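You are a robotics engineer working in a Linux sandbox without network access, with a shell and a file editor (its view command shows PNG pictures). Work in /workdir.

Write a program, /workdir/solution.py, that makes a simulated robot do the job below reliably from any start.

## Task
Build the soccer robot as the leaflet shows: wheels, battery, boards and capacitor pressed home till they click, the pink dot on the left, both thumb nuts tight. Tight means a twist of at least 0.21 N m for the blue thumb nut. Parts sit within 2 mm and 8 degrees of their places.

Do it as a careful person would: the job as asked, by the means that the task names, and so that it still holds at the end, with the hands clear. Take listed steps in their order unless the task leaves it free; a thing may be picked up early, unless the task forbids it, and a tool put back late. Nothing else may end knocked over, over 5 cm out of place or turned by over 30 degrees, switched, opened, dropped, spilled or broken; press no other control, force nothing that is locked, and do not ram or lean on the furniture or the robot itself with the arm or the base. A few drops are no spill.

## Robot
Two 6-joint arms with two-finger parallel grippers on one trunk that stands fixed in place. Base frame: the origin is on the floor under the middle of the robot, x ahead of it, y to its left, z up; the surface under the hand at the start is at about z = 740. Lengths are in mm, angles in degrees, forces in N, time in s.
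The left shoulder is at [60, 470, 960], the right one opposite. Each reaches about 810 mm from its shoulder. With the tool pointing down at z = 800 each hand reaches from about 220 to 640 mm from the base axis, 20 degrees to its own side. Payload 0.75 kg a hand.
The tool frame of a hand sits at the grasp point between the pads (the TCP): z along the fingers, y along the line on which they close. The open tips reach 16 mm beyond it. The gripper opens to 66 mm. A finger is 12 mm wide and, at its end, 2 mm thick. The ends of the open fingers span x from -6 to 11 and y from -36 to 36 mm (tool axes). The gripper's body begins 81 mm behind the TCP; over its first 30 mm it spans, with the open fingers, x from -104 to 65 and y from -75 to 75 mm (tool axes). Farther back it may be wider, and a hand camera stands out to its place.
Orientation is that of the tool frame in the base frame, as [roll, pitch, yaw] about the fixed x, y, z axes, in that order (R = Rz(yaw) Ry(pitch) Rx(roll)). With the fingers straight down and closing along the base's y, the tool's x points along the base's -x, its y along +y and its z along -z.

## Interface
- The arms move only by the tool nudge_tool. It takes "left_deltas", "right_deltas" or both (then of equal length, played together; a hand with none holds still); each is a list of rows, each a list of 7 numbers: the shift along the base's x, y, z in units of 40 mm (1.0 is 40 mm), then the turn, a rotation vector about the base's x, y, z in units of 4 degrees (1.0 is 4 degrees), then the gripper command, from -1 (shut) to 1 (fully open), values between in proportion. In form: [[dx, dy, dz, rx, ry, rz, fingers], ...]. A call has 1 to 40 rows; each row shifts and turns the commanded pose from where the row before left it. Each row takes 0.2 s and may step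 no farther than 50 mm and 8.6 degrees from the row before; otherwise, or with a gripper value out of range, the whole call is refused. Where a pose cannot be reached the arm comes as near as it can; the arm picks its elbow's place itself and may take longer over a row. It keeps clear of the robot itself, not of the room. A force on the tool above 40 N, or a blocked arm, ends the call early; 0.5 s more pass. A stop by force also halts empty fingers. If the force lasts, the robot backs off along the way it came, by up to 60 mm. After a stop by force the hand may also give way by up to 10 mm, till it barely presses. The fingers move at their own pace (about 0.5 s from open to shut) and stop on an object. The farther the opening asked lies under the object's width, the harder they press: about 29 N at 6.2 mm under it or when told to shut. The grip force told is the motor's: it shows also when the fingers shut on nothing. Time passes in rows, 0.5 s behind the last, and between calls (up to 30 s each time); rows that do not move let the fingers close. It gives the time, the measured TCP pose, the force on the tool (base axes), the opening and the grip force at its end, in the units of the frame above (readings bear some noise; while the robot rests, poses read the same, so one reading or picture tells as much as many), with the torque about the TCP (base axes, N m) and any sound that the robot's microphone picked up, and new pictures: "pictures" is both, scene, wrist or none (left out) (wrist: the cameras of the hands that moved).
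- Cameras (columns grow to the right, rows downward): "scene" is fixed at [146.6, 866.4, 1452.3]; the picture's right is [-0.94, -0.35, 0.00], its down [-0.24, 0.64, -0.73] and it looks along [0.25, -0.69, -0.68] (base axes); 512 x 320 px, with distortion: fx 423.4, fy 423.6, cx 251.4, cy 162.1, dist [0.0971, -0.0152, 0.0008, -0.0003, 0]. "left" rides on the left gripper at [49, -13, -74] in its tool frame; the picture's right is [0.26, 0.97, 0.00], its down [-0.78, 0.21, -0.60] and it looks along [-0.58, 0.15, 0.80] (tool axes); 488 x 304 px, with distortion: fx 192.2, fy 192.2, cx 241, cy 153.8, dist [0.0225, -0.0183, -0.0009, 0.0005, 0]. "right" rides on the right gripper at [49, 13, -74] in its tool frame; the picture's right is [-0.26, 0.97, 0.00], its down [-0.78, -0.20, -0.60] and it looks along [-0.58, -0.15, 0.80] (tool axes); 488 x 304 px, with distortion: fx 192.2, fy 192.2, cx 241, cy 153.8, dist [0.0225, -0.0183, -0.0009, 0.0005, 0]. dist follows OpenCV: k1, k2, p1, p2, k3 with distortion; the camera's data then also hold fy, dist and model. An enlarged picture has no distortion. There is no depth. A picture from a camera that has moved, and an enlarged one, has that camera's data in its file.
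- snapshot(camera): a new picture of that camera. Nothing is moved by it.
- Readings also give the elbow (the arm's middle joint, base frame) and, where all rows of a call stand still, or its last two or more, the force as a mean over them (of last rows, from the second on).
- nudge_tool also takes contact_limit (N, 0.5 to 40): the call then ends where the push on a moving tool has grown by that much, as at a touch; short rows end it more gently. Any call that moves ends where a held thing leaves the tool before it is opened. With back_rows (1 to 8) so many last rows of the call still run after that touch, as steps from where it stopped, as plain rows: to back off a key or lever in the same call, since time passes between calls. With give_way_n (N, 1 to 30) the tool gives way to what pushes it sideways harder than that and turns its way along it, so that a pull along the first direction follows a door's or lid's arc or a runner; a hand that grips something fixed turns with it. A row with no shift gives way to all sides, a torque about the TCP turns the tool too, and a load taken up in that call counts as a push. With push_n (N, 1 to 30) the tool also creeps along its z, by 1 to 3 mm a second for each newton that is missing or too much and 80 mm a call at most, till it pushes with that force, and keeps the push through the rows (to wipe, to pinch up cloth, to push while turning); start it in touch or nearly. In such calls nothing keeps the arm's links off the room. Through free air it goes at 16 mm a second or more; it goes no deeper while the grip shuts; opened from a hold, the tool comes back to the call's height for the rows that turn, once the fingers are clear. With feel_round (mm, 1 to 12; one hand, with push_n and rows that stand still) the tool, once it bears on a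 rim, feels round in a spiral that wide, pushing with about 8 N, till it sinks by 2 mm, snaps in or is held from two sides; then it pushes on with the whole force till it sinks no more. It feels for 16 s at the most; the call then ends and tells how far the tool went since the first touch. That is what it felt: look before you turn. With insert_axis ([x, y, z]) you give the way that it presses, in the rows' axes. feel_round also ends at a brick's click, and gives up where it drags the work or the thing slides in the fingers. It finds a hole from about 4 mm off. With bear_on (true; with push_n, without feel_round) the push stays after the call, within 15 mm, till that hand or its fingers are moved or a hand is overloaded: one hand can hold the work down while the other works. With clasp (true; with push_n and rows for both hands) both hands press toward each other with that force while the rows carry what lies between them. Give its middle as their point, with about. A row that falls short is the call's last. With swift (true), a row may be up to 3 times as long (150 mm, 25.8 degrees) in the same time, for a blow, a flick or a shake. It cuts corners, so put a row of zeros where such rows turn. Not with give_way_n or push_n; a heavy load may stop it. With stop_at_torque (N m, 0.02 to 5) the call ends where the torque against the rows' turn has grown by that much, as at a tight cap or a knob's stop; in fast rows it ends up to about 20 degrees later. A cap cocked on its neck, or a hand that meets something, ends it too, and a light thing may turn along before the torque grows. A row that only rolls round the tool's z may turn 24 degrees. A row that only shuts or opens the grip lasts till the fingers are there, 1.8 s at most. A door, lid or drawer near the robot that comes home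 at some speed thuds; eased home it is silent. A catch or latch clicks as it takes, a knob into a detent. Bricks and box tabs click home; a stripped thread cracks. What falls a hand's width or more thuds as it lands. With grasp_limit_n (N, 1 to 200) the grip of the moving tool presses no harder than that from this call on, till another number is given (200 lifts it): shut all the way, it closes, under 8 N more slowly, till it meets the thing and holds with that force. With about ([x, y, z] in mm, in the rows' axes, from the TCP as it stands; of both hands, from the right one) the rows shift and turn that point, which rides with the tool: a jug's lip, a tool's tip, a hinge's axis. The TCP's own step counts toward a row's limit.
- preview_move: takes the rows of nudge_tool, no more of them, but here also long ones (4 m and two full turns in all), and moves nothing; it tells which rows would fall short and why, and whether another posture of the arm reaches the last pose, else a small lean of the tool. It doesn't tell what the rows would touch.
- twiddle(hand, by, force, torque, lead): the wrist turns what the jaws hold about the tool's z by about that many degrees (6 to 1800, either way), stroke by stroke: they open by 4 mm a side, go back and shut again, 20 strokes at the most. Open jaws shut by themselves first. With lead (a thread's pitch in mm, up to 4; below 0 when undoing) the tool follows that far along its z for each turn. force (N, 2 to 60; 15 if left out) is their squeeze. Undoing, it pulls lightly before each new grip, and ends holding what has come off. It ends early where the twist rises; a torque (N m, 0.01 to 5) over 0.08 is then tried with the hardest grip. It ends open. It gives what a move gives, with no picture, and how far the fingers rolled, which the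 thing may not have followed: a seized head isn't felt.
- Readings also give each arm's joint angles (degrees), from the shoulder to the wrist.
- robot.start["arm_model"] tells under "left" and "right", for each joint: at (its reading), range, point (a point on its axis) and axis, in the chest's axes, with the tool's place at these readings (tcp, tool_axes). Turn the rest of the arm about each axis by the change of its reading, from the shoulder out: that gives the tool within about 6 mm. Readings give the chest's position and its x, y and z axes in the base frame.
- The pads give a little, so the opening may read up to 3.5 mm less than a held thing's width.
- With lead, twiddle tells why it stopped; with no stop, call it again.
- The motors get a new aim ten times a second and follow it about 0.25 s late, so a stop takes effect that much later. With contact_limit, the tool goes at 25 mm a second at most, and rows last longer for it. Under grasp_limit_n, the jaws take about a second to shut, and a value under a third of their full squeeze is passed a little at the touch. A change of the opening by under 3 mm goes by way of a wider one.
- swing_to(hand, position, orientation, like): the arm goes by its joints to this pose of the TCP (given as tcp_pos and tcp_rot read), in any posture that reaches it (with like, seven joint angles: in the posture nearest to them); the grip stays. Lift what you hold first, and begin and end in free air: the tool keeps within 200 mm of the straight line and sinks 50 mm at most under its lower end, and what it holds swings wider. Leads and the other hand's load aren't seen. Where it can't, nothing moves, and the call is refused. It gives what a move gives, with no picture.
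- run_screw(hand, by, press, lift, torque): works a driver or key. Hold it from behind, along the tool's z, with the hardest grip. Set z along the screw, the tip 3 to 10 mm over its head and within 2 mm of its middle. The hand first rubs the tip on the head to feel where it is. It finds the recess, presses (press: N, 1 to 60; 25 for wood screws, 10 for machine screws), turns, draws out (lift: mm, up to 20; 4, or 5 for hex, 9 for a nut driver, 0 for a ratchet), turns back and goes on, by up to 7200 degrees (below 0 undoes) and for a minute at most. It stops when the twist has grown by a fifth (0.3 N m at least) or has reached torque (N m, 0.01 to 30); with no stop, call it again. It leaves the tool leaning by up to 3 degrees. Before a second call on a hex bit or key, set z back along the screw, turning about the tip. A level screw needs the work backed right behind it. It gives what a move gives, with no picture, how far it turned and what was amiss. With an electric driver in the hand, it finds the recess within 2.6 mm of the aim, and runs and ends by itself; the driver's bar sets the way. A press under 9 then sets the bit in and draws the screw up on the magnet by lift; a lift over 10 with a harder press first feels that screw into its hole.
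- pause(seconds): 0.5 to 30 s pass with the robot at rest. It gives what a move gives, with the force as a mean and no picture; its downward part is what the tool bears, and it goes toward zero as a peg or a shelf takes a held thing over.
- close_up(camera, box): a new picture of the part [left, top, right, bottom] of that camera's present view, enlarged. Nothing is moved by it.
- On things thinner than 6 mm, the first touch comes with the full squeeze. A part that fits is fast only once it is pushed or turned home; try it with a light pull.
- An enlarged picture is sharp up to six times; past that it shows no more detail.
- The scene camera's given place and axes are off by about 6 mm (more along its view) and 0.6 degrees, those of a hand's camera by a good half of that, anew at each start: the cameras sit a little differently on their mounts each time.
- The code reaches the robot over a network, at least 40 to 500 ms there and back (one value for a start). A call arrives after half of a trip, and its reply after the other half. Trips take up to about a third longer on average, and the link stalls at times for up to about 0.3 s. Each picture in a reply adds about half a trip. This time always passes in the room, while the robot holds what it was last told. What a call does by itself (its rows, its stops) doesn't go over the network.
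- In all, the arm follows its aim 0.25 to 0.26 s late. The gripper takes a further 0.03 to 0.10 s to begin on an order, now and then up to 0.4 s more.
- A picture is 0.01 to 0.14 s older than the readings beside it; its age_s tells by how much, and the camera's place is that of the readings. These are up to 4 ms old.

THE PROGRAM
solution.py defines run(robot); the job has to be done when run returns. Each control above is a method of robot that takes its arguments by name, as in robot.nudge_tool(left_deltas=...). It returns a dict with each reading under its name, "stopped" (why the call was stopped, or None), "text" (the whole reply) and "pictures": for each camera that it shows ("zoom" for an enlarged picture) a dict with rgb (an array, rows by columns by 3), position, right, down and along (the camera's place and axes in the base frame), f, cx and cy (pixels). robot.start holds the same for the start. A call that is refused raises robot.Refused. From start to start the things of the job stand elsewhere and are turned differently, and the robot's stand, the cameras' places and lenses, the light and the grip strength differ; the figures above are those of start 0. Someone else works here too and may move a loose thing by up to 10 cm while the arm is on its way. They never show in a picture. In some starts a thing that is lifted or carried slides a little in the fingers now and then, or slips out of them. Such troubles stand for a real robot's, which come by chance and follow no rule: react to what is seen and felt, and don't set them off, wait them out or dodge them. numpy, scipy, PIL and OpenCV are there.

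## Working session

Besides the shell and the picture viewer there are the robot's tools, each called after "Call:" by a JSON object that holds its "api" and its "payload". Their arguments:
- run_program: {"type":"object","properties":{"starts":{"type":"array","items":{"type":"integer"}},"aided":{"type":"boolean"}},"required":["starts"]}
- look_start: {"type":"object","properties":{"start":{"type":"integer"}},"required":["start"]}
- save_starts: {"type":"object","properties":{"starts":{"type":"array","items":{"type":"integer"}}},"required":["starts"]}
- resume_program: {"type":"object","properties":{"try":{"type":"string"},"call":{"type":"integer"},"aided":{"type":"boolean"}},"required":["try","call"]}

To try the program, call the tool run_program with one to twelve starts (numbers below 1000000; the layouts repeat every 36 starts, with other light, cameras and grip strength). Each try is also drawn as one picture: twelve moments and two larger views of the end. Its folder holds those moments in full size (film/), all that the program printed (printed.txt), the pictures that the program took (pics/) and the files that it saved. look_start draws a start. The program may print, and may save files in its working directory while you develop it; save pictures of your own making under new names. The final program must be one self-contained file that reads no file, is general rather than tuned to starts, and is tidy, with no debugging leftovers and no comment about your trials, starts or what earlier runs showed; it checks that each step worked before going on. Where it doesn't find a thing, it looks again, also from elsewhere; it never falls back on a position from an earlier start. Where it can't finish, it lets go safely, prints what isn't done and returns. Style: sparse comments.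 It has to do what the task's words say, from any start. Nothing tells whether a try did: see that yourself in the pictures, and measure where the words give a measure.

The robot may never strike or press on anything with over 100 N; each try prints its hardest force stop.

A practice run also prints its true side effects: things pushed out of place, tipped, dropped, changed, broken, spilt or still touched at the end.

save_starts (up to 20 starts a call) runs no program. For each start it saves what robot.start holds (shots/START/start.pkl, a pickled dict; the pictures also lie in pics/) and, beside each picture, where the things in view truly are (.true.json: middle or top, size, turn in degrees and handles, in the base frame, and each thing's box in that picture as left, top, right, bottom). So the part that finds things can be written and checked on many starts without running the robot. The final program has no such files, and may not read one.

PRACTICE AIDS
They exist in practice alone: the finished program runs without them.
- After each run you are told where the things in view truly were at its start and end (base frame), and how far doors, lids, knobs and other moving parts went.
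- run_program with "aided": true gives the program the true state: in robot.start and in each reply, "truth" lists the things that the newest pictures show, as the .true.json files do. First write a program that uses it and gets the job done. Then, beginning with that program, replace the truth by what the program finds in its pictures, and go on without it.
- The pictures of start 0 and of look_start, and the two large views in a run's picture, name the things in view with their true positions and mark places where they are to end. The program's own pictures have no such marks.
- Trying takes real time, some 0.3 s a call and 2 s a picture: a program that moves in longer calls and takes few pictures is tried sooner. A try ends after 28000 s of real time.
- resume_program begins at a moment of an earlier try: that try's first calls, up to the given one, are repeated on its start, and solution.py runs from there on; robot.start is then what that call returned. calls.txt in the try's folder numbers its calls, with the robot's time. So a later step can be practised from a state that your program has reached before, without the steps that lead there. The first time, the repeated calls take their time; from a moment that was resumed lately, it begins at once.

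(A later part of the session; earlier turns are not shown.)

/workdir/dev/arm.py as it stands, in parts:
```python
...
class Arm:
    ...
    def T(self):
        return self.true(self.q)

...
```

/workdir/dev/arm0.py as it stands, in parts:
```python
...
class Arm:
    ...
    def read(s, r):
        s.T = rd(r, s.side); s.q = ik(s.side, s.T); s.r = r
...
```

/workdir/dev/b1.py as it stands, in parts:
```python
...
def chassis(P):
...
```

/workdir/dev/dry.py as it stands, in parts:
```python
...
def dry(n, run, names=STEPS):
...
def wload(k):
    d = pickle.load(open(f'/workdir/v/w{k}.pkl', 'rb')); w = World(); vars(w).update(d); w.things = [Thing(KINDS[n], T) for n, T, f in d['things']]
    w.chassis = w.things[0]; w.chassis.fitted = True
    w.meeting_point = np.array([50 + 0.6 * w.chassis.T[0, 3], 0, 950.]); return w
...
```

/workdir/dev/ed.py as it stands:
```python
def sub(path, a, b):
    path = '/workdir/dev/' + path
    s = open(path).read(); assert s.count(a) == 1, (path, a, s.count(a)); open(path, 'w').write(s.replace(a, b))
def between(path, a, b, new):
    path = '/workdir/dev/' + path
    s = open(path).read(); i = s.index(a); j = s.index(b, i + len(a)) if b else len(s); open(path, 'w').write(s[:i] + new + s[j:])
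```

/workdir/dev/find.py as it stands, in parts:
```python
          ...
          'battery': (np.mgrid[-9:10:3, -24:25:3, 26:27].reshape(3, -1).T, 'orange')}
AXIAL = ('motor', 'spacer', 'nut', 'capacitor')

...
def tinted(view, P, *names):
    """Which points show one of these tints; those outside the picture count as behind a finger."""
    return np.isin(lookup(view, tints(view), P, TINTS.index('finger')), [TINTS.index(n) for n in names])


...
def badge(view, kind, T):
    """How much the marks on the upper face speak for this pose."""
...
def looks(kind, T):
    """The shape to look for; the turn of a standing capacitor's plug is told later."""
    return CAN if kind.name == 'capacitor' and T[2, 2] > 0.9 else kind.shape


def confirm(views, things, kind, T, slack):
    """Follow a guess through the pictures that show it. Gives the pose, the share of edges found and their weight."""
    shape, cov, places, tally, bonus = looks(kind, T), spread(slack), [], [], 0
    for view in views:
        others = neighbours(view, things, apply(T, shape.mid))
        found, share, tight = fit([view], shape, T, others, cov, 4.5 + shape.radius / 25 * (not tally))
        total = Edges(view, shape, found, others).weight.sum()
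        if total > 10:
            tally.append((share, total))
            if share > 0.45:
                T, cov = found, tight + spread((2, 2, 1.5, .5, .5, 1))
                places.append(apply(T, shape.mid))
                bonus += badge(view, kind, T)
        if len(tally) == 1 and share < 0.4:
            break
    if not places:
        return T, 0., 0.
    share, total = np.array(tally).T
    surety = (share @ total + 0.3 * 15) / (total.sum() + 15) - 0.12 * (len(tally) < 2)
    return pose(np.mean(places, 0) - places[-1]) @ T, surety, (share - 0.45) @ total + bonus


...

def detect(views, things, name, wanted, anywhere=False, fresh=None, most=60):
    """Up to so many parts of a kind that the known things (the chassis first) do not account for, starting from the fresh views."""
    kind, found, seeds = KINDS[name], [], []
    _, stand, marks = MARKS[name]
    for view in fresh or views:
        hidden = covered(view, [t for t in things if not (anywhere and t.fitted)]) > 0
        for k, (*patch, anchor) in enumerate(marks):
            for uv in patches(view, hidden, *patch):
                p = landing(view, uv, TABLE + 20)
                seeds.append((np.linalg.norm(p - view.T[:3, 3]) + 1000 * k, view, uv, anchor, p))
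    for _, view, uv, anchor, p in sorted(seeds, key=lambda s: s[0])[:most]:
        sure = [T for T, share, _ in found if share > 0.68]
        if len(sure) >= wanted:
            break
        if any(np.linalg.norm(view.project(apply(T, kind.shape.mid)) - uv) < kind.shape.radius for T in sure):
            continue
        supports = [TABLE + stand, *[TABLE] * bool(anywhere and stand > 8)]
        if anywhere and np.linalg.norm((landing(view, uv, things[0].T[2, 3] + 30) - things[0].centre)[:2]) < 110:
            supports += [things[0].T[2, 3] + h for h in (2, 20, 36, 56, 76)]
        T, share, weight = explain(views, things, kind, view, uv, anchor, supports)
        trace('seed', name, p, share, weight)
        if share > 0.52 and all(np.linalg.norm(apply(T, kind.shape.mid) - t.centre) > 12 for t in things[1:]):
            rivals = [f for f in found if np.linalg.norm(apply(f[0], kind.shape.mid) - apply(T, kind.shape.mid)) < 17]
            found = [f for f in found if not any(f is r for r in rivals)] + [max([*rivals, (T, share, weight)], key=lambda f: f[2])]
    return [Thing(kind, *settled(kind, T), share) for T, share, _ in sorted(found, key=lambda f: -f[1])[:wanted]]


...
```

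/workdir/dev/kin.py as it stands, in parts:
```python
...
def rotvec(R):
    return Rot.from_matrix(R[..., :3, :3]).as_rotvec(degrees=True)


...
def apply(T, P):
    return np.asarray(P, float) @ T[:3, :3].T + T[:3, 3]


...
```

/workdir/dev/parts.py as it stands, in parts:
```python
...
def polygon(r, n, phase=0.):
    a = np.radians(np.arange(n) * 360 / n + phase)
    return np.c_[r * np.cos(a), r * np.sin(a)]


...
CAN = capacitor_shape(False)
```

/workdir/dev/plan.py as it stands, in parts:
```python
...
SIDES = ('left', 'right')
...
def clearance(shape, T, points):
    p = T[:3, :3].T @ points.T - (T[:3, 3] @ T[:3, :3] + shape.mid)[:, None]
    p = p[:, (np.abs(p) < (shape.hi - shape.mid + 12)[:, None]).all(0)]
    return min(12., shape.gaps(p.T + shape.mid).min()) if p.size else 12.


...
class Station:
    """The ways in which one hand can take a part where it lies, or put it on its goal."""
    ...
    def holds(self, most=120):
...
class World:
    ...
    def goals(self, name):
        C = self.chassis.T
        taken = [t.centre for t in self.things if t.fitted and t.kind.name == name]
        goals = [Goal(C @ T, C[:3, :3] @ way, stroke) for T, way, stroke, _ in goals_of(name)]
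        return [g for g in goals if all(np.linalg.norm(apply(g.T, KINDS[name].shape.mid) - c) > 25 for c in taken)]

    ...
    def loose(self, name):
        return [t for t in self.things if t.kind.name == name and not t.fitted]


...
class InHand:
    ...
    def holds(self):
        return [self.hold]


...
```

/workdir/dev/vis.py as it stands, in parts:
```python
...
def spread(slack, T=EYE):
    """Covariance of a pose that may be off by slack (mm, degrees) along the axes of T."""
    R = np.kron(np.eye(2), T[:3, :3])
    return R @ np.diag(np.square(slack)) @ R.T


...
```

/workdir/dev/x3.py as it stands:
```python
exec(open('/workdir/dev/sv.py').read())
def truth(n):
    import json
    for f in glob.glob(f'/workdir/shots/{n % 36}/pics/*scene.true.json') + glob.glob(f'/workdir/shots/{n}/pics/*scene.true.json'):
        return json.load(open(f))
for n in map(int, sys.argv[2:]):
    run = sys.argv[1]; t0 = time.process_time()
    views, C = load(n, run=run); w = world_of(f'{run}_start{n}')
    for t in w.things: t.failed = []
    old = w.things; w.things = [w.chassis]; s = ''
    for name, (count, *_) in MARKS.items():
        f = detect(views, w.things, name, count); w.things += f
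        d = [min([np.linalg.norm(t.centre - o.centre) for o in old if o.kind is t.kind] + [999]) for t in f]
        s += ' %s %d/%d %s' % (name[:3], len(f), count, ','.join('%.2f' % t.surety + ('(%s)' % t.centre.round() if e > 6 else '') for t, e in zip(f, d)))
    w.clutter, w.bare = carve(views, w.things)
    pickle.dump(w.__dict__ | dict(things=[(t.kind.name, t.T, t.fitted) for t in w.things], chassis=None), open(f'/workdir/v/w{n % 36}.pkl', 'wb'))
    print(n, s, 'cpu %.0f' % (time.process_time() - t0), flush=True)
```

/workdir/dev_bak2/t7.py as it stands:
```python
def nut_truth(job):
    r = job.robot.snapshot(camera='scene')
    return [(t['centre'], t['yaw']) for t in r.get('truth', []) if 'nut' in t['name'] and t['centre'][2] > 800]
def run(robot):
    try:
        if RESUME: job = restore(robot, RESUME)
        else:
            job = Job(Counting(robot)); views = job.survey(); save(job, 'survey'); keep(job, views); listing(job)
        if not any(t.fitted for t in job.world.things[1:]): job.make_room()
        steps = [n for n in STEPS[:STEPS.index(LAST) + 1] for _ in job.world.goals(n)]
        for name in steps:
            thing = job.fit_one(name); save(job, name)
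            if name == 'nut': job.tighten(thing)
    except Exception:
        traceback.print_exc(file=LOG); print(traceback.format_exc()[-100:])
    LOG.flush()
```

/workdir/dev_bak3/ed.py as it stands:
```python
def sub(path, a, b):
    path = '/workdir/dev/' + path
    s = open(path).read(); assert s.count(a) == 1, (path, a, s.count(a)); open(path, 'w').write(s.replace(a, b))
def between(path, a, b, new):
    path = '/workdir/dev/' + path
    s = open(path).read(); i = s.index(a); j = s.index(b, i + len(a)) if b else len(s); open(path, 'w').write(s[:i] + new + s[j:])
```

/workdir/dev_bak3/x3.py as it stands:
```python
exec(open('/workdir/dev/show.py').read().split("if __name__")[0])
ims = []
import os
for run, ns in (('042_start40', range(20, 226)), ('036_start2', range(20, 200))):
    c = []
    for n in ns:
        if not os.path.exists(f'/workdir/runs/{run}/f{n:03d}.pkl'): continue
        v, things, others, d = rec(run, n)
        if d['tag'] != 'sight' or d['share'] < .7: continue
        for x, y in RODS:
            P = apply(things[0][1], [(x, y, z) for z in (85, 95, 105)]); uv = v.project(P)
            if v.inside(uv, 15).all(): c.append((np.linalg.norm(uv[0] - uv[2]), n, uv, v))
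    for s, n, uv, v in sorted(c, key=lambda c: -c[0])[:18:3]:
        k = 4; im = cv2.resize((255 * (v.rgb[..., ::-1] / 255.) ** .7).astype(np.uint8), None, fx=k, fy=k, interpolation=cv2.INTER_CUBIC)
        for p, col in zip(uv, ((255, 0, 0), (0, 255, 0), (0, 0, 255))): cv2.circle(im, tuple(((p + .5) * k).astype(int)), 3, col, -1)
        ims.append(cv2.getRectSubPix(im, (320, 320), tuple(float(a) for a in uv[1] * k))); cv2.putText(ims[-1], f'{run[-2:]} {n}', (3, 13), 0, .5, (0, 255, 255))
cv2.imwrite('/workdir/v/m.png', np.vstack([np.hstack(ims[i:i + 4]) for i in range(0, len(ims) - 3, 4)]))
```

```bash
cd /workdir/dev; cat > x.py <<'E'
from ed import *
sub('find.py', """    shape, cov, places, tally, bonus = looks(kind, T), spread(slack), [], [], 0
""", """    shape, cov, places, tally, bonus, caps = looks(kind, T), spread(slack), [], [], 0, []
""")
sub('find.py', """                bonus += badge(view, kind, T)
""", """                bonus += badge(view, kind, T)
                caps.append(shape is CAN and tinted(view, apply(T, CAP), 'pale').mean() > 0.7)
""")
sub('find.py', """    surety = (share @ total + 0.3 * 15) / (total.sum() + 15) - 0.12 * (len(tally) < 2)
""", """    surety = (share @ total + 0.3 * 15) / (total.sum() + 15) - 0.12 * (len(tally) < 2) + 0.12 * np.mean(caps)
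""")
sub('find.py', """AXIAL = (""", """CAP = np.c_[polygon(7, 12), np.full(12, CAN.hi[2])]
AXIAL = (""")
sub('find.py', """        if share > 0.52 and all(np.linalg.norm(apply(T, kind.shape.mid) - t.centre) > 12 for t in things[1:]):
""", """        if share > 0.52 and not any(clashes(kind, T, t) for t in things[1:]):
""")
sub('find.py', """def detect(""", """def clashes(kind, T, thing):
    \"\"\"Whether a part at T would take up the room of this thing.\"\"\"
    gap = np.linalg.norm(apply(T, kind.shape.mid) - thing.centre)
    return gap < 12 or gap < kind.shape.radius + thing.kind.shape.radius and clearance(kind.shape, T, apply(thing.T, thing.kind.points)) < -7


def detect(""")
E
python3 x.py; cd ..; sed -n 158,166p dev/parts.py; sed -n 195,263p dev/parts.py; (./py dev/x3.py 042 39 40 41 > v/a.txt 2>&1 &  ./py dev/x3.py 042 43 44 46 > v/b.txt 2>&1; wait); cat v/a.txt v/b.txt | cut -c1-400
```

```text
def capacitor_shape(with_plug=True):
    s = plug_shape(8, with_plug)
    s.cyl(11, 12, 15, 'black', edges='bs')
    s.cyl(10.8, 15, 43.5, 'black', edges='s')
    s.cyl(9.5, 43.5, 45, 'black', edges='')
    s.dot(8.6, 0, 0, 45, 'steel')
    return s.done()


def fan(centre, axis, width, past, cost=0., step=10):
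    """Grips that close along axis on centre, coming from all round, with the tips going past the centre."""
    out = []
    for a in range(0, 360, step):
        z = turn(axis * a) @ (-Z if abs(axis[2]) < 0.5 else X)
        for y in (axis, -axis):
            x = np.cross(y, z)
            out.append((pose(centre + (past - TIP) * z - PAD * x, np.c_[x, y, z]), width, cost))
    return out


def resting(shape, R):
    """The pose, turned by R, in which the shape lies on z = 0 with its middle over the origin."""
    low = (np.vstack(shape.corners) @ R[2]).min()
    return pose((*-(R @ shape.mid)[:2], -low), R)


UP, OVER, SIDE = (0, 0, 0), (180, 0, 0), (0, 90, 0)
RESTS = {'motor': [UP, SIDE], 'wheel': [UP, OVER], 'battery': [UP, OVER, SIDE, (0, -90, 0)], 'spacer': [UP, SIDE],
         'capacitor': [UP, SIDE], 'red': [UP, (0, 93, 0), (0, -93, 0)], 'blue': [UP, (0, 93, 0), (0, -93, 0)], 'nut': [UP, OVER], 'bar': [UP, OVER]}
PARKINGS = {'motor': [(0, 4), (1, 6)], 'spacer': [(0, 4), (1, 8)], 'capacitor': [(0, 9)], 'red': [], 'blue': [], 'deck': [(0, 7)]}


class Kind:
    """A sort of part: its shape, its grips (tool poses in its frame) and the turns that leave it the same."""

    def __init__(self, name, shape, grips=(), turns=1, ends_alike=False):
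        self.name, self.shape, self.round = name, shape, turns > 1
        self.points = shape.surface(2.5)
        self.bounds = Shape()
        self.bounds.box(*np.c_[shape.lo, shape.hi].ravel(), 'any')
        self.bounds.done()
        self.lead = 12.5 if name == 'motor' else shape.mid[2] - shape.lo[2]
        self.grips, self.widths, self.costs = (np.array([g[k] for g in grips]) for k in range(3))
        self.same = np.array([spin(Z, a) for a in np.arange(turns) * 360 / turns])
        self.rests = [resting(shape, turn(v)) for v in RESTS.get(name, [(0, 0, 0)])]
        self.parkings = [(self.rests[k], cost) for k, cost in PARKINGS.get(name, [(0, 4)])]
        if ends_alike:
            self.same = np.vstack([self.same, self.same @ spin(X, 180, 2 * shape.mid)])


def fans(axis, width, *spots, step=10):
    return [g for *centre, past, cost in spots for g in fan(centre, axis, width, past, cost, step)]


def board_grips(half):
    return (fans(X, 1.6, (0, 0, 38, 8, 0), (0, 0, 43, 4.5, 1)) + fans(X, 1.6, *((0, k * (half - 7), 42, 5, 1.5) for k in (1, -1)), step=5) +
            fans(Y, 2 * half, (0, 0, 37, 7, 0.5), (0, 0, 43, 5, 1), (0, 0, 19, 5, 1.2)) + fans(Y, 2 * half - 8, (0, 0, 6, 4, 1.5)))


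KINDS = {k.name: k for k in (
    Kind('chassis', chassis_shape()),
    Kind('solenoid', solenoid_shape(), fans(Y, 26, (0, 0, 14, 8, 0), (0, 0, 18, 5, .8), (13, 0, 14, 6, 1.2), (-12, 0, 14, 6, 1.2), (0, 0, 7, 5, 1)) +
         fans(Z, 24, (0, 0, 12, 6, 1), (12, 0, 12, 5, 1.4)) + fans(X, 52.3, (-6.15, 0, 13, 6, 1.5))),
    Kind('motor', motor_shape(), fans(Y, 25, (0, 0, 25.5, 7, 0), (0, 0, 25.5, 3.5, 1.5), (0, 0, 20, 7, .6), (0, 0, 31, 7, .6),
                                      (0, 0, 31, 3.5, 2), (0, 0, 7, 6, 1.2), (0, 0, 44, 6, 1.2)), 60),
    Kind('wheel', wheel_shape(), fans(Y, 55.5, (0, 0, 8, 5.5, 0), (0, 0, 9, 4, .6)) + fans(Z, 16, (19, 0, 8, 8, 2.5), (21, 0, 8, 5, 3)), 60),
    Kind('deck', deck_shape(), fans(X, 38, (5, 25, 6.5, 4, 0), (5, -25, 6.5, 4, 0)) + fans(X, 24, (-42, -24, 10, 6, 1)) +
         fans(Y, 24.4, (-42, -24, 10, 6, 1)) + [g for x, y, half in SOCKETS.values() for g in fans(Y, 2 * half + 5.2, (x, y, 5.5, 3, 2))] +
         fans(Z, 4, *((x, y, -2, 6, 2) for x, y in polygon(68, 12, 15)), step=30)),
    Kind('battery', battery_shape(), fans(X, 32, *((0, y, 16, 8 - abs(y) / 14, min(abs(y) / 12, 1.2)) for y in (0, 8, -8, 28, -28))) +
         fans(Z, 26, *((0, y, 13, 8, 1) for y in (0, 24, -24)))),
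    Kind('capacitor', capacitor_shape(), [g for a in range(0, 180, 15) for g in fans(turn(Z * a) @ Y, 22, (0, 0, 36, 7, 0), (0, 0, 20, 6, .7), step=15)]),
    Kind('blue', board_shape('blue'), board_grips(18)),
    Kind('red', board_shape('red'), board_grips(24)),
    Kind('spacer', spacer_shape(), fans(Y, 18, (0, 0, 32, 7, 0), (0, 0, 20, 7, 0), (0, 0, 8, 7, 0)), 36, True),
    Kind('bar', bar_shape(), fans(X, 44, *((0, y, 4, 6, abs(y) / 25) for y in (0, 25, -25, 48, -48))) + fans(Z, 8, *((0, y, 4, 8, 2) for y in (50, -50)), step=30)),
    Kind('nut', nut_shape(), fans(Y, 28, (0, 0, 9.5, 4.5, 0), (0, 0, 9.5, 2.5, 2)), 36))}
CAN = capacitor_shape(False)
39  dec 1/1 0.89 bar 1/1 0.92 whe 4/4 0.96,0.95,0.94,0.94 bat 1/1 0.82 nut 2/2 0.84,0.79 sol 1/1 0.74 mot 4/4 0.88,0.83,0.75,0.74 red 1/1 0.74 blu 1/1 0.74 spa 2/2 0.88,0.77 cap 1/1 0.63 cpu 61
Traceback (most recent call last):
  File "/workdir/dev/x3.py", line 12, in <module>
    f = detect(views, w.things, name, count); w.things += f
  File "/workdir/dev/find.py", line 207, in detect
    if share > 0.52 and not any(clashes(kind, T, t) for t in things[1:]):
                            ~~~^^^^^^^^^^^^^^^^^^^^^^^^^^^^^^^^^^^^^^^^^
  File "/workdir/dev/find.py", line 207, in <genexpr>
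    if share > 0.52 and not any(clashes(kind, T, t) for t in things[1:]):
                                ~~~~~~~^^^^^^^^^^^^
  File "/workdir/dev/find.py", line 183, in clashes
    return gap < 12 or gap < kind.shape.radius + thing.kind.shape.radius and clearance(kind.shape, T, apply(thing.T, thing.kind.points)) < -7
                                                                             ~~~~~~~~~^^^^^^^^^^^^^^^^^^^^^^^^^^^^^^^^^^^^^^^^^^^^^^^^^^
  File "/workdir/dev/plan.py", line 52, in clearance
    return min(12., shape.gaps(p.T + shape.mid).min()) if p.size else 12.
                    ~~~~~~~~~~^^^^^^^^^^^^^^^^^
  File "/workdir/dev/vis.py", line 122, in gaps
    return np.min([(planes.reshape(-1, 4) @ P).reshape(*planes.shape[:2], -1).max(1).min(0) for planes, _ in self.groups], 0)
           ~~~~~~^^^^^^^^^^^^^^^^^^^^^^^^^^^^^^^^^^^^^^^^^^^^^^^^^^^^^^^^^^^^^^^^^^^^^^^^^^^^^^^^^^^^^^^^^^^^^^^^^^^^^^^^^^^^
ValueError: zero-size array to reduction operation minimum which has no identity
Traceback (most recent call last):
  File "/workdir/dev/x3.py", line 12, in <module>
    f = detect(views, w.things, name, count); w.things += f
  File "/workdir/dev/find.py", line 207, in detect
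    if share > 0.52 and not any(clashes(kind, T, t) for t in things[1:]):
                            ~~~^^^^^^^^^^^^^^^^^^^^^^^^^^^^^^^^^^^^^^^^^
  File "/workdir/dev/find.py", line 207, in <genexpr>
    if share > 0.52 and not any(clashes(kind, T, t) for t in things[1:]):
                                ~~~~~~~^^^^^^^^^^^^
  File "/workdir/dev/find.py", line 183, in clashes
    return gap < 12 or gap < kind.shape.radius + thing.kind.shape.radius and clearance(kind.shape, T, apply(thing.T, thing.kind.points)) < -7
                                                                             ~~~~~~~~~^^^^^^^^^^^^^^^^^^^^^^^^^^^^^^^^^^^^^^^^^^^^^^^^^^
  File "/workdir/dev/plan.py", line 52, in clearance
    return min(12., shape.gaps(p.T + shape.mid).min()) if p.size else 12.
                    ~~~~~~~~~~^^^^^^^^^^^^^^^^^
  File "/workdir/dev/vis.py", line 122, in gaps
    return np.min([(planes.reshape(-1, 4) @ P).reshape(*planes.shape[:2], -1).max(1).min(0) for planes, _ in self.groups], 0)
           ~~~~~~^^^^^^^^^^^^^^^^^^^^^^^^^^^^^^^^^^^^^^^^^^^^^^^^^^^^^^^^^^^^^^^^^^^^^^^^^^^^^^^^^^^^^^^^^^^^^^^^^^^^^^^^^^^^
ValueError: zero-size array to reduction operation minimum which has no identity
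```

```bash
cd /workdir; cat dev/t7.py; cat go; cat mk; cat dev/trace.py | head -80
```

```text
def nut_truth(job):
    return ''
def run(robot):
    try:
        if RESUME: job = restore(robot, RESUME)
        else:
            job = Job(Counting(robot)); views = job.survey(); save(job, 'survey'); keep(job, views); listing(job); del views
        if not any(t.fitted for t in job.world.things[1:]): job.make_room()
        job.build()
        for arm in job.arms.values(): job.rest(arm)
        trace('note', 'FINISHED', *['%.2f' % t.twist for t in job.world.things if t.tightened])
    except Enough: pass
    except Exception:
        traceback.print_exc(file=LOG); print(traceback.format_exc()[-100:])
    LOG.flush()
#!/bin/bash
# go LAST [RUN CALL]
cd /workdir; if [ -n "$2" ]; then R="'$(ls -d /workdir/runs/$2*)/s$(printf %04d $3).pkl'"; else R=None; fi
echo "RESUME, LAST, MOST, CAP = $R, '$1', ${MOST:-4}, ${CAP:-70}" > dev/cfg.py; ./mk cfg.py t7.py
#!/bin/bash
cd /workdir/dev; cat kin.py vis.py parts.py arm.py plan.py $(ls find.py 2>/dev/null) job.py trace.py "$@" > ../solution.py; python3 -m py_compile ../solution.py


import pickle, time, traceback
np.set_printoptions(precision=1, suppress=True, linewidth=200)
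LOG = open('log.txt', 'w'); CLOCK = [0., 0]; JOINTS = open('joints.pkl', 'wb')
def fmt(a):
    if isinstance(a, (float, np.floating)): return '%.1f' % a
    return str(a)
def overlay(view, things, others, text):
    im = (255 * (view.rgb[..., ::-1] / 255.) ** 0.7).astype(np.uint8)
    for i, (shape, T) in enumerate(things):
        e = Edges(view, shape, T, list(others) + things[:i] + things[i + 1:], gap=4, most=1500)
        if not len(e.P): continue
        _, uv, _, off, q = e.search(T, 2., 1.)
        for p, o, qq in zip(uv, off, q):
            x, y = p.round().astype(int); im[y, x] = (0, 255, 0) if qq > .25 and abs(o) < 1.3 else (0, 0, 255)
    cv2.putText(im, text, (3, 13), 0, 0.45, (0, 255, 255), 1)
    return im
def shape_name(shape):
    return next((k.name for k in KINDS.values() if k.shape is shape), None) or next((('palm', s) for s in SIDES if palm(s) is shape), None) or ('fingers', 2 * shape.hi[1] - 54)
TRUTH = []
WORDS = dict(motor='motor', solenoid='solenoid', deck='deck', bar='marker', spacer='spacer', wheel='wheel', battery='battery', red='red driver', blue='blue control', capacitor='capacitor', nut='nut')
def true_of(shape, T):
    p = apply(T, shape.mid); word = WORDS.get(shape_name(shape), '?')
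    c = [t for t in TRUTH if word in t['name'] and 'centre' in t and np.linalg.norm(t['centre'] - p) < 40]
    return 'T%d,%d,%d' % tuple(min(c, key=lambda t: np.linalg.norm(t['centre'] - p))['centre']) + ' E%.0f,%.0f,%.0f' % tuple(p) if c else ''
class Enough(BaseException): pass
BEGUN, TROUBLES = [], []
def trace(tag, *a):
    BEGUN.append(time.time()); del BEGUN[1:]
    if tag == 'note' and a[0] == 'TROUBLE': TROUBLES.append(1)
    if len(TROUBLES) >= MOST or time.time() - BEGUN[0] > CAP * 60: print(CLOCK[0], 'ENOUGH', *a[:2] * (tag == 'note'), file=LOG); raise Enough()
    if tag == 'reply':
        arm, r = a; CLOCK[0] = r['clock']
        extra = [l for l in r.get('text', '').splitlines() if not l.startswith(('left_', 'right_', 'clock', 'chest')) and 'joints allow' not in l and 'stops so far' not in l]
        if extra and r['clock'] > 0: print('%.0f   ~' % CLOCK[0], ' | '.join(extra)[:300], file=LOG)
    elif tag == 'seed': pass
    elif tag == 'step':
        save(a[0], str(len(a[0].undone())))
        if LAST != 'all' and not a[0].world.goals(LAST): raise Enough()
    elif tag == 'joints':
        arm, start, path, commands, free = a
        pickle.dump(dict(t=CLOCK[0], side=arm.side, start=start, path=np.array(path), commands=np.array(commands), free=free, q=arm.q, band=arm.band(arm.q), force=arm.force, held=arm.held and arm.held.kind.name), JOINTS); JOINTS.flush()
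    elif tag == 'note' or tag == 'route':
        if tag == 'note' or a[1] < 0: print('%.0f' % CLOCK[0], *[tag] * (tag == 'route'), *map(fmt, a), file=LOG)
    else:
        view, things, others, share, T, T0, cov = a; n = CLOCK[1] = CLOCK[1] + 1; mid = things[0][0].mid
        print('%.0f #%d' % (CLOCK[0], n), tag, '%.2f' % share, 'moved', apply(T, mid) - apply(T0, mid), rotvec(T[:3, :3] @ T0[:3, :3].T), 'sd', np.sqrt(np.diag(cov)).max().round(2), true_of(*things[0]), file=LOG)
        pickle.dump(dict(tag=tag, rgb=cv2.imencode('.jpg', view.rgb, [1, 97])[1], f=view.f, c=view.c, T=view.T, tool=getattr(view, 'tool', None), on_table=view.on_table, share=share, T0=T0,
                         things=[(shape_name(s), U) for s, U in things], others=[(shape_name(s), U) for s, U in others]), open('f%03d.pkl' % n, 'wb'))
    LOG.flush()
class Counting:
    def __init__(s, robot, n=0): s.robot, s.n = robot, n
    def __getattr__(s, name):
        f = getattr(s.robot, name)
        if name in ('start', 'Refused'): return f
        def call(**k):
            s.n += 1; r = f(**k)
            if r.get('truth') and r.get('pictures'): TRUTH[:] = r['truth']
            return r
        return call
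def save(job, name):
    w = job.world; ix = lambda t: t and w.things.index(t)
    import resource; trace('note', 'SAVED', name, 'call', job.robot.n, 'min %.0f cpu %.0f rss %d' % ((time.time() - BEGUN[0]) / 60, time.process_time(), resource.getrusage(0).ru_maxrss // 1024))
    pickle.dump(dict(n=job.robot.n, arms={s: {k: v for k, v in vars(a).items() if k not in ('robot', 'reply', 'held', 'hold', 'partner')} for s, a in job.arms.items()},
                     things=[(t.kind.name, {k: v for k, v in vars(t).items() if k not in ('kind', 'failed')}) for t in w.things],
                     world={k: v for k, v in vars(w).items() if k not in ('things', 'chassis', 'carried')}), open('s%04d.pkl' % job.robot.n, 'wb'))
def restore(robot, path):
    d = pickle.load(open(path, 'rb')); job = Job.__new__(Job); job.robot = Counting(robot, d['n']); w = job.world = World(); job.arms = {}; job.searches = []; job.just_found = False
    for s in SIDES:
        a = job.arms[s] = Arm.__new__(Arm); a.adrift = False; a.way_out = None; vars(a).update(d['arms'][s]); a.robot, a.reply, a.held, a.hold = job.robot, robot.start, None, None
    for s in SIDES: job.arms[s].partner = job.arms[OTHER[s]]
    CLOCK[0] = robot.start['clock']
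    for name, v in d['things']:
        t = Thing(KINDS[name], None); vars(t).update(v); w.things.append(t)
        if name == 'chassis': w.chassis = t
    for t in w.things:
        if t.fitted and t is not w.chassis: t.T = min((w.chassis.T @ g.T for g in goals_of(t.kind.name)), key=lambda T: np.linalg.norm(T[:3, 3] - t.T[:3, 3]))
    vars(w).update(d['world']); w.last_seen = d['world'].get('last_seen', {})
    return job
```

```bash
cd /workdir; sed -n 1,150p dev/vis.py
```

```text
# ---------------------------------------------------------------- shapes and pictures

# Colour of each material, and how far that colour can be trusted (metal mirrors its surroundings).
MATERIALS = {
    'table': (105, 125, 155, 1), 'black': (32, 30, 33, 1), 'mat': (58, 55, 60, 1), 'plate': (150, 143, 153, 1),
    'brass': (120, 98, 50, 1), 'steel': (115, 115, 125, 0), 'green': (42, 92, 66, 1), 'yellow': (190, 150, 35, 1),
    'red': (140, 42, 48, 1), 'blue': (35, 75, 160, 1), 'orange': (195, 85, 35, 1), 'white': (185, 178, 180, 1),
    'pink': (215, 90, 165, 1), 'lime': (55, 165, 75, 1), 'beige': (145, 135, 132, 1), 'hole': (28, 28, 32, 1),
    'nylon': (140, 140, 150, 0), 'sheen': (80, 130, 200, 0), 'any': (105, 115, 130, 0), 'finger': (25, 25, 27, 1)}
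NAMES = list(MATERIALS)
COLOURS = np.array([MATERIALS[n] for n in NAMES], float)
EYE = np.eye(4)


def thin(P, gap):
    return P[np.unique(np.round(P / gap).astype(np.int64) @ (1, 10 ** 4, 10 ** 8), return_index=True)[1]]


class Shape:
    """A rigid body made of convex hulls and cylinders."""

    def __init__(self):
        self.hulls, self.segs, self.cyls, self.corners = [], [], [], []

    def hull(self, points, mat, T=EYE, edges=True):
        points = apply(T, points)
        h = ConvexHull(points)
        eq = h.equations
        planes = eq[np.unique(np.round(eq, 4) + 0., axis=0, return_index=True)[1]]
        self.hulls.append((np.resize(planes, (max(8, len(planes)), 4)), NAMES.index(mat)))
        self.corners.append(points)
        found = {tuple(sorted(np.delete(h.simplices[i], k))) for i in range(len(eq)) for k in range(3)
                 if eq[i, :3] @ eq[h.neighbors[i, k], :3] < 0.93}
        if edges:
            self.segs += [points[list(e)] for e in sorted(found)]

    def prism(self, outline, z0, z1, mat, T=EYE, edges=True):
        self.hull([(x, y, z) for z in (z0, z1) for x, y in outline], mat, T, edges)

    def box(self, x0, x1, y0, y1, z0, z1, mat, T=EYE, edges=True):
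        self.prism([(x0, y0), (x1, y0), (x1, y1), (x0, y1)], z0, z1, mat, T, edges)

    def cyl(self, r, z0, z1, mat, T=EYE, edges='bts'):
        """A cylinder along z; edges names which of bottom rim, top rim and sides may be looked for."""
        self.cyls.append((T @ pose((0, 0, z0)), r, z1 - z0, NAMES.index(mat), edges))
        ring = np.radians(np.arange(0, 360, 30))
        self.corners.append(apply(T, [(r * np.cos(a), r * np.sin(a), z) for z in (z0, z1) for a in ring]))

    def dot(self, r, x, y, z, mat, T=EYE):
        self.cyl(r, z - 0.05, z + 0.05, mat, T @ pose((x, y, 0)), 't')

    def done(self):
        self.groups = [(np.array([p for p, _ in self.hulls if len(p) == n], np.float32), np.array([m for p, m in self.hulls if len(p) == n]))
                       for n in {len(p) for p, _ in self.hulls}]
        if self.cyls:
            T, r, h, materials = (np.array([c[k] for c in self.cyls]) for k in range(4))
            self.drums = T, r[:, None].astype(np.float32), h[:, None].astype(np.float32), materials
        self.segs = np.array(self.segs).reshape(-1, 2, 3)
        self.tips = points = np.vstack(self.corners)
        self.lo, self.hi = points.min(0), points.max(0)
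        self.mid = (self.lo + self.hi) / 2
        self.radius = np.linalg.norm(points - self.mid, axis=1).max()
        return self

    def cast(self, eye, rays):
        """Distance, material and normal of the first surface along each unit ray."""
        n = len(rays)
        depth, mat, normal = np.full(n, np.inf), np.zeros(n, int), np.zeros((n, 3))
        to = self.mid - eye
        near = np.flatnonzero(to @ to - np.maximum(rays @ to, 0) ** 2 <= self.radius ** 2)
        if not len(near):
            return depth, mat, normal
        D = rays[near]
        best, m, nor = depth[near], mat[near], normal[near]
        for planes, materials in self.groups:
            den = (planes.reshape(-1, 4)[:, :3] @ D.T.astype(np.float32)).reshape(*planes.shape[:2], -1)
            den[np.abs(den) < 1e-7] = 1e-7
            t = -(planes[..., :3] @ eye + planes[..., 3]).astype(np.float32)[..., None] / den
            entry = np.where(den < 0, t, -np.inf)
            t_in = entry.max(1)
            t_in[(t_in > np.where(den > 0, t, np.inf).min(1)) | (t_in < 0)] = np.inf
            hit = np.flatnonzero(t_in.min(0) < best)
            k = t_in[:, hit].argmin(0)
            best[hit], m[hit], nor[hit] = t_in[k, hit], materials[k], planes[k, entry[k, :, hit].argmax(1), :3]
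        if self.cyls:
            T, r, h, materials = self.drums
            o = np.einsum('nij,ni->jn', T[:, :3, :3], eye - T[:, :3, 3]).astype(np.float32)[..., None]
            d = (T[:, :3, :3].transpose(2, 0, 1) @ D.T).astype(np.float32)
            a, b = d[0] ** 2 + d[1] ** 2 + 1e-12, d[0] * o[0] + d[1] * o[1]
            disc = a * r * r - (d[0] * o[1] - d[1] * o[0]) ** 2
            root = np.sqrt(np.maximum(disc, 0))
            dz = np.where(np.abs(d[2]) < 1e-9, 1e-9, d[2])
            za, zb = -o[2] / dz, (h - o[2]) / dz
            side, cap = (-b - root) / a, np.minimum(za, zb)
            t = np.maximum(side, cap)
            t[(disc <= 0) | (t <= 0) | (t >= np.minimum((root - b) / a, np.maximum(za, zb)))] = np.inf
            hit = np.flatnonzero(t.min(0) < best)
            k = t[:, hit].argmin(0)
            best[hit], m[hit] = t[k, hit], materials[k]
            radial = (o[:, k, 0] + d[:, k, hit] * t[k, hit]).T * (1, 1, 0) / r[k]
            local = np.where((side > cap)[k, hit, None], radial, -np.sign(dz[k, hit, None]) * Z)
            nor[hit] = np.einsum('nij,nj->ni', T[k, :3, :3], local)
        depth[near], mat[near], normal[near] = best, m, nor
        return depth, mat * np.isfinite(depth), normal

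    def surface(self, gap):
        """Points all over the outside, about gap apart."""
        grid = np.mgrid[-self.radius:self.radius:gap * 0.7, -self.radius:self.radius:gap * 0.7].reshape(2, -1).T
        points = [self.outline(self.mid + 500, gap)[0]]
        for R in (turn(v) for v in (0 * X, 180 * X, 80 * X, -80 * X, 80 * Y, -80 * Y)):
            eye = self.mid + 2000 * R[:, 2]
            rays = unit(self.mid + grid @ R[:, :2].T - eye)
            depth = self.cast(eye, rays)[0]
            points.append(eye + (rays * np.minimum(depth, 1e4)[:, None])[np.isfinite(depth)])
        return thin(np.vstack(points), gap)

    def gaps(self, P):
        """Roughly the distance of each point from the hulls; below zero inside."""
        P = np.vstack([P.T, np.ones(len(P))]).astype(np.float32)
        return np.min([(planes.reshape(-1, 4) @ P).reshape(*planes.shape[:2], -1).max(1).min(0) for planes, _ in self.groups], 0)

    def outline(self, eye, gap, counts=None):
        """Points and tangents on all edges and cylinder flanks, about gap apart."""
        segs, rims = [self.segs], []
        for T, r, h, _, edges in self.cyls:
            rims += [(T, r, z) for z, e in ((0, 'b'), (h, 't')) if e in edges]
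            if 's' in edges:
                o = (eye - T[:3, 3]) @ T[:3, :3]
                half = np.arccos(min(1, r / max(np.hypot(o[0], o[1]), 1e-6)))
                for a in np.arctan2(o[1], o[0]) + np.array([half, -half]):
                    segs.append(apply(T, [(r * np.cos(a), r * np.sin(a), z) for z in (0, h)])[None])
        segs = np.concatenate(segs)
        span = segs[:, 1] - segs[:, 0]
        if counts is None:
            counts = (np.round(np.linalg.norm(span, axis=1) / gap).astype(int),
                      [max(8, int(2 * np.pi * r / gap)) for _, r, _ in rims])
        k = np.repeat(np.arange(len(segs)), counts[0])
        along = (np.arange(len(k)) - (np.cumsum(counts[0]) - counts[0])[k] + .5) / counts[0][k]
        points, tangents = [segs[k, 0] + span[k] * along[:, None]], [unit(span[k])]
        for (T, r, z), n in zip(rims, counts[1]):
            a = np.arange(n) * 2 * np.pi / n
            points.append(apply(T, np.c_[r * np.cos(a), r * np.sin(a), z + 0 * a]))
            tangents.append(np.c_[-np.sin(a), np.cos(a), 0 * a] @ T[:3, :3].T)
        return np.vstack(points), np.vstack(tangents), counts


class View:
    """An undistorted picture and the pose of its camera."""
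```

```bash
cd /workdir/dev; cat > x.py <<'E'
from ed import *
between('find.py', "    gap = np.linalg.norm(apply(T, kind.shape.mid) - thing.centre)", "\n\ndef detect(", """    centre, core = apply(T, kind.shape.mid), 0.3 * (kind.shape.hi - kind.shape.lo).min()
    return np.linalg.norm(centre - thing.centre) < 12 or np.linalg.norm(apply(thing.T, thing.kind.points) - centre, axis=1).min() < core
""")
E
python3 x.py; cd ..; sed -n 178,190p dev/find.py; (./py dev/x3.py 042 39 40 41 > v/a.txt 2>&1 &  ./py dev/x3.py 042 43 44 46 > v/b.txt 2>&1; wait); cat v/a.txt v/b.txt | cut -c1-400
```

```text
def clashes(kind, T, thing):
    """Whether a part at T would take up the room of this thing."""
    centre, core = apply(T, kind.shape.mid), 0.3 * (kind.shape.hi - kind.shape.lo).min()
    return np.linalg.norm(centre - thing.centre) < 12 or np.linalg.norm(apply(thing.T, thing.kind.points) - centre, axis=1).min() < core


def detect(views, things, name, wanted, anywhere=False, fresh=None, most=60):
    """Up to so many parts of a kind that the known things (the chassis first) do not account for, starting from the fresh views."""
    kind, found, seeds = KINDS[name], [], []
    _, stand, marks = MARKS[name]
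    for view in fresh or views:
39  dec 1/1 0.89 bar 1/1 0.92 whe 4/4 0.96,0.95,0.94,0.94 bat 1/1 0.82 nut 2/2 0.84,0.79 sol 1/1 0.74 mot 4/4 0.88,0.83,0.75,0.74 red 1/1 0.74 blu 1/1 0.74 spa 2/2 0.88,0.77 cap 1/1 0.63 cpu 54
40  dec 1/1 0.87 bar 1/1 0.96 whe 4/4 0.94,0.94,0.93,0.92 bat 1/1 0.83 nut 2/2 0.83,0.78 sol 1/1 0.70 mot 4/4 0.88,0.82,0.80,0.69 red 1/1 0.80 blu 1/1 0.81 spa 2/2 0.85,0.78 cap 1/1 0.60([ 373. -277.  763.]) cpu 26
41  dec 1/1 0.87 bar 1/1 0.94 whe 4/4 0.94,0.94,0.93,0.91 bat 1/1 0.88 nut 2/2 0.85,0.82 sol 1/1 0.71 mot 4/4 0.85,0.80,0.75,0.75 red 1/1 0.79 blu 1/1 0.78 spa 2/2 0.84,0.84 cap 1/1 0.76 cpu 26
43  dec 1/1 0.91 bar 1/1 0.92 whe 4/4 0.96,0.95,0.95,0.93 bat 1/1 0.83 nut 2/2 0.83,0.79 sol 1/1 0.84 mot 4/4 0.85,0.85,0.79,0.78 red 1/1 0.77 blu 1/1 0.80 spa 2/2 0.88,0.87 cap 1/1 0.68 cpu 41
44  dec 1/1 0.90 bar 1/1 0.97 whe 4/4 0.93,0.92,0.92,0.91 bat 1/1 0.82 nut 2/2 0.81,0.79 sol 1/1 0.75 mot 4/4 0.86,0.80,0.79,0.74 red 1/1 0.80 blu 1/1 0.76 spa 2/2 0.88,0.80 cap 1/1 0.69 cpu 15
46  dec 1/1 0.87 bar 1/1 0.95 whe 4/4 0.95,0.95,0.94,0.94 bat 1/1 0.80 nut 2/2 0.79,0.74 sol 1/1 0.83 mot 4/4 0.87,0.84,0.84,0.75 red 1/1 0.81 blu 1/1 0.79 spa 2/2 0.87,0.85 cap 1/1 0.63 cpu 38
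```

```bash
cd /workdir; cat > dev/x4.py <<'E'
exec(open('/workdir/dev/dry.py').read().split("if __name__")[0])
for k in (5, 6, 4):
    w = wload(k); print(k, w.chassis.T[:3, 3].round(), rotvec(w.chassis.T).round(1))
    for name in ('solenoid', 'motor'):
        for t, g in zip(w.loose(name), w.goals(name)): t.T, t.fitted = g.T, True
    t = w.loose('wheel')[0]
    for g in w.goals('wheel'):
        for s in SIDES:
            st = Station(w, s, t, g)
            h = st.holds(5)
            print('  ', g.T[:3, 3].round(), g.way.round(2), s, 'rough %.1f' % st.bound.min(), 'n', np.isfinite(st.bound).sum(), ['%.1f' % x.cost for x in h])
E
./py dev/x4.py
```

```text
5 [555.  96. 774.] [-0.  -0.   0.5]
   [614. 156. 788.] [ 0.7   0.71 -0.  ] left rough 2.4 n 220 ['3.3', '3.3', '3.8', '3.8', '3.9']
   [614. 156. 788.] [ 0.7   0.71 -0.  ] right rough inf n 0 []
   [615.  36. 788.] [ 0.71 -0.7   0.  ] left rough 12.2 n 16 []
   [615.  36. 788.] [ 0.71 -0.7   0.  ] right rough 9.4 n 50 []
   [506. 164. 788.] [-0.58  0.81 -0.  ] left rough 0.8 n 220 ['0.8', '0.8', '1.3', '1.3', '1.4']
   [506. 164. 788.] [-0.58  0.81 -0.  ] right rough inf n 0 []
   [507.  26. 788.] [-0.57 -0.82  0.  ] left rough 1.8 n 224 ['3.6', '4.2', '4.2', '5.1', '5.1']
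   [507.  26. 788.] [-0.57 -0.82  0.  ] right rough 0.8 n 40 ['2.3', '2.3', '2.3', '2.9', '2.9']
6 [546.  41. 775.] [-0.  -0.   0.4]
   [606. 101. 789.] [0.7  0.71 0.  ] left rough 2.4 n 216 ['3.2', '3.2', '3.3', '3.3', '4.2']
   [606. 101. 789.] [0.7  0.71 0.  ] right rough inf n 0 []
   [607. -18. 789.] [ 0.71 -0.7   0.  ] left rough inf n 0 []
   [607. -18. 789.] [ 0.71 -0.7   0.  ] right rough 3.6 n 192 ['5.1', '5.6', '5.6', '5.8', '5.8']
   [497. 110. 789.] [-0.58  0.82 -0.  ] left rough 0.8 n 212 ['0.9', '0.9', '1.4', '1.6', '1.6']
   [497. 110. 789.] [-0.58  0.82 -0.  ] right rough 6.6 n 110 ['8.1', '8.5', '8.5', '9.0', '9.1']
   [498. -28. 789.] [-0.57 -0.82 -0.  ] left rough 2.7 n 208 ['3.4', '3.4', '4.1', '4.4', '4.4']
   [498. -28. 789.] [-0.57 -0.82 -0.  ] right rough 0.8 n 52 ['1.9', '1.9', '4.7', '4.7', '4.8']
4 [451.  47. 775.] [-0.  -0.   0.7]
   [510. 107. 789.] [ 0.7   0.72 -0.  ] left rough 1.0 n 240 ['1.8', '1.8', '3.3', '3.3', '4.0']
   [510. 107. 789.] [ 0.7   0.72 -0.  ] right rough inf n 0 []
   [511. -12. 789.] [ 0.72 -0.7   0.  ] left rough 8.6 n 28 []
   [511. -12. 789.] [ 0.72 -0.7   0.  ] right rough 1.5 n 152 ['3.3', '3.5', '3.5', '3.7', '3.7']
   [402. 115. 789.] [-0.58  0.81 -0.  ] left rough 0.9 n 216 ['1.3', '1.3', '1.8', '2.1', '2.1']
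   [402. 115. 789.] [-0.58  0.81 -0.  ] right rough 4.2 n 204 ['6.3', '6.3', '6.4', '6.4', '7.0']
   [403. -23. 789.] [-0.56 -0.83  0.  ] left rough 1.9 n 224 ['2.5', '2.5', '2.6', '3.2', '3.2']
   [403. -23. 789.] [-0.56 -0.83  0.  ] right rough 1.0 n 204 ['1.9', '1.9', '2.4', '2.4', '2.4']
```

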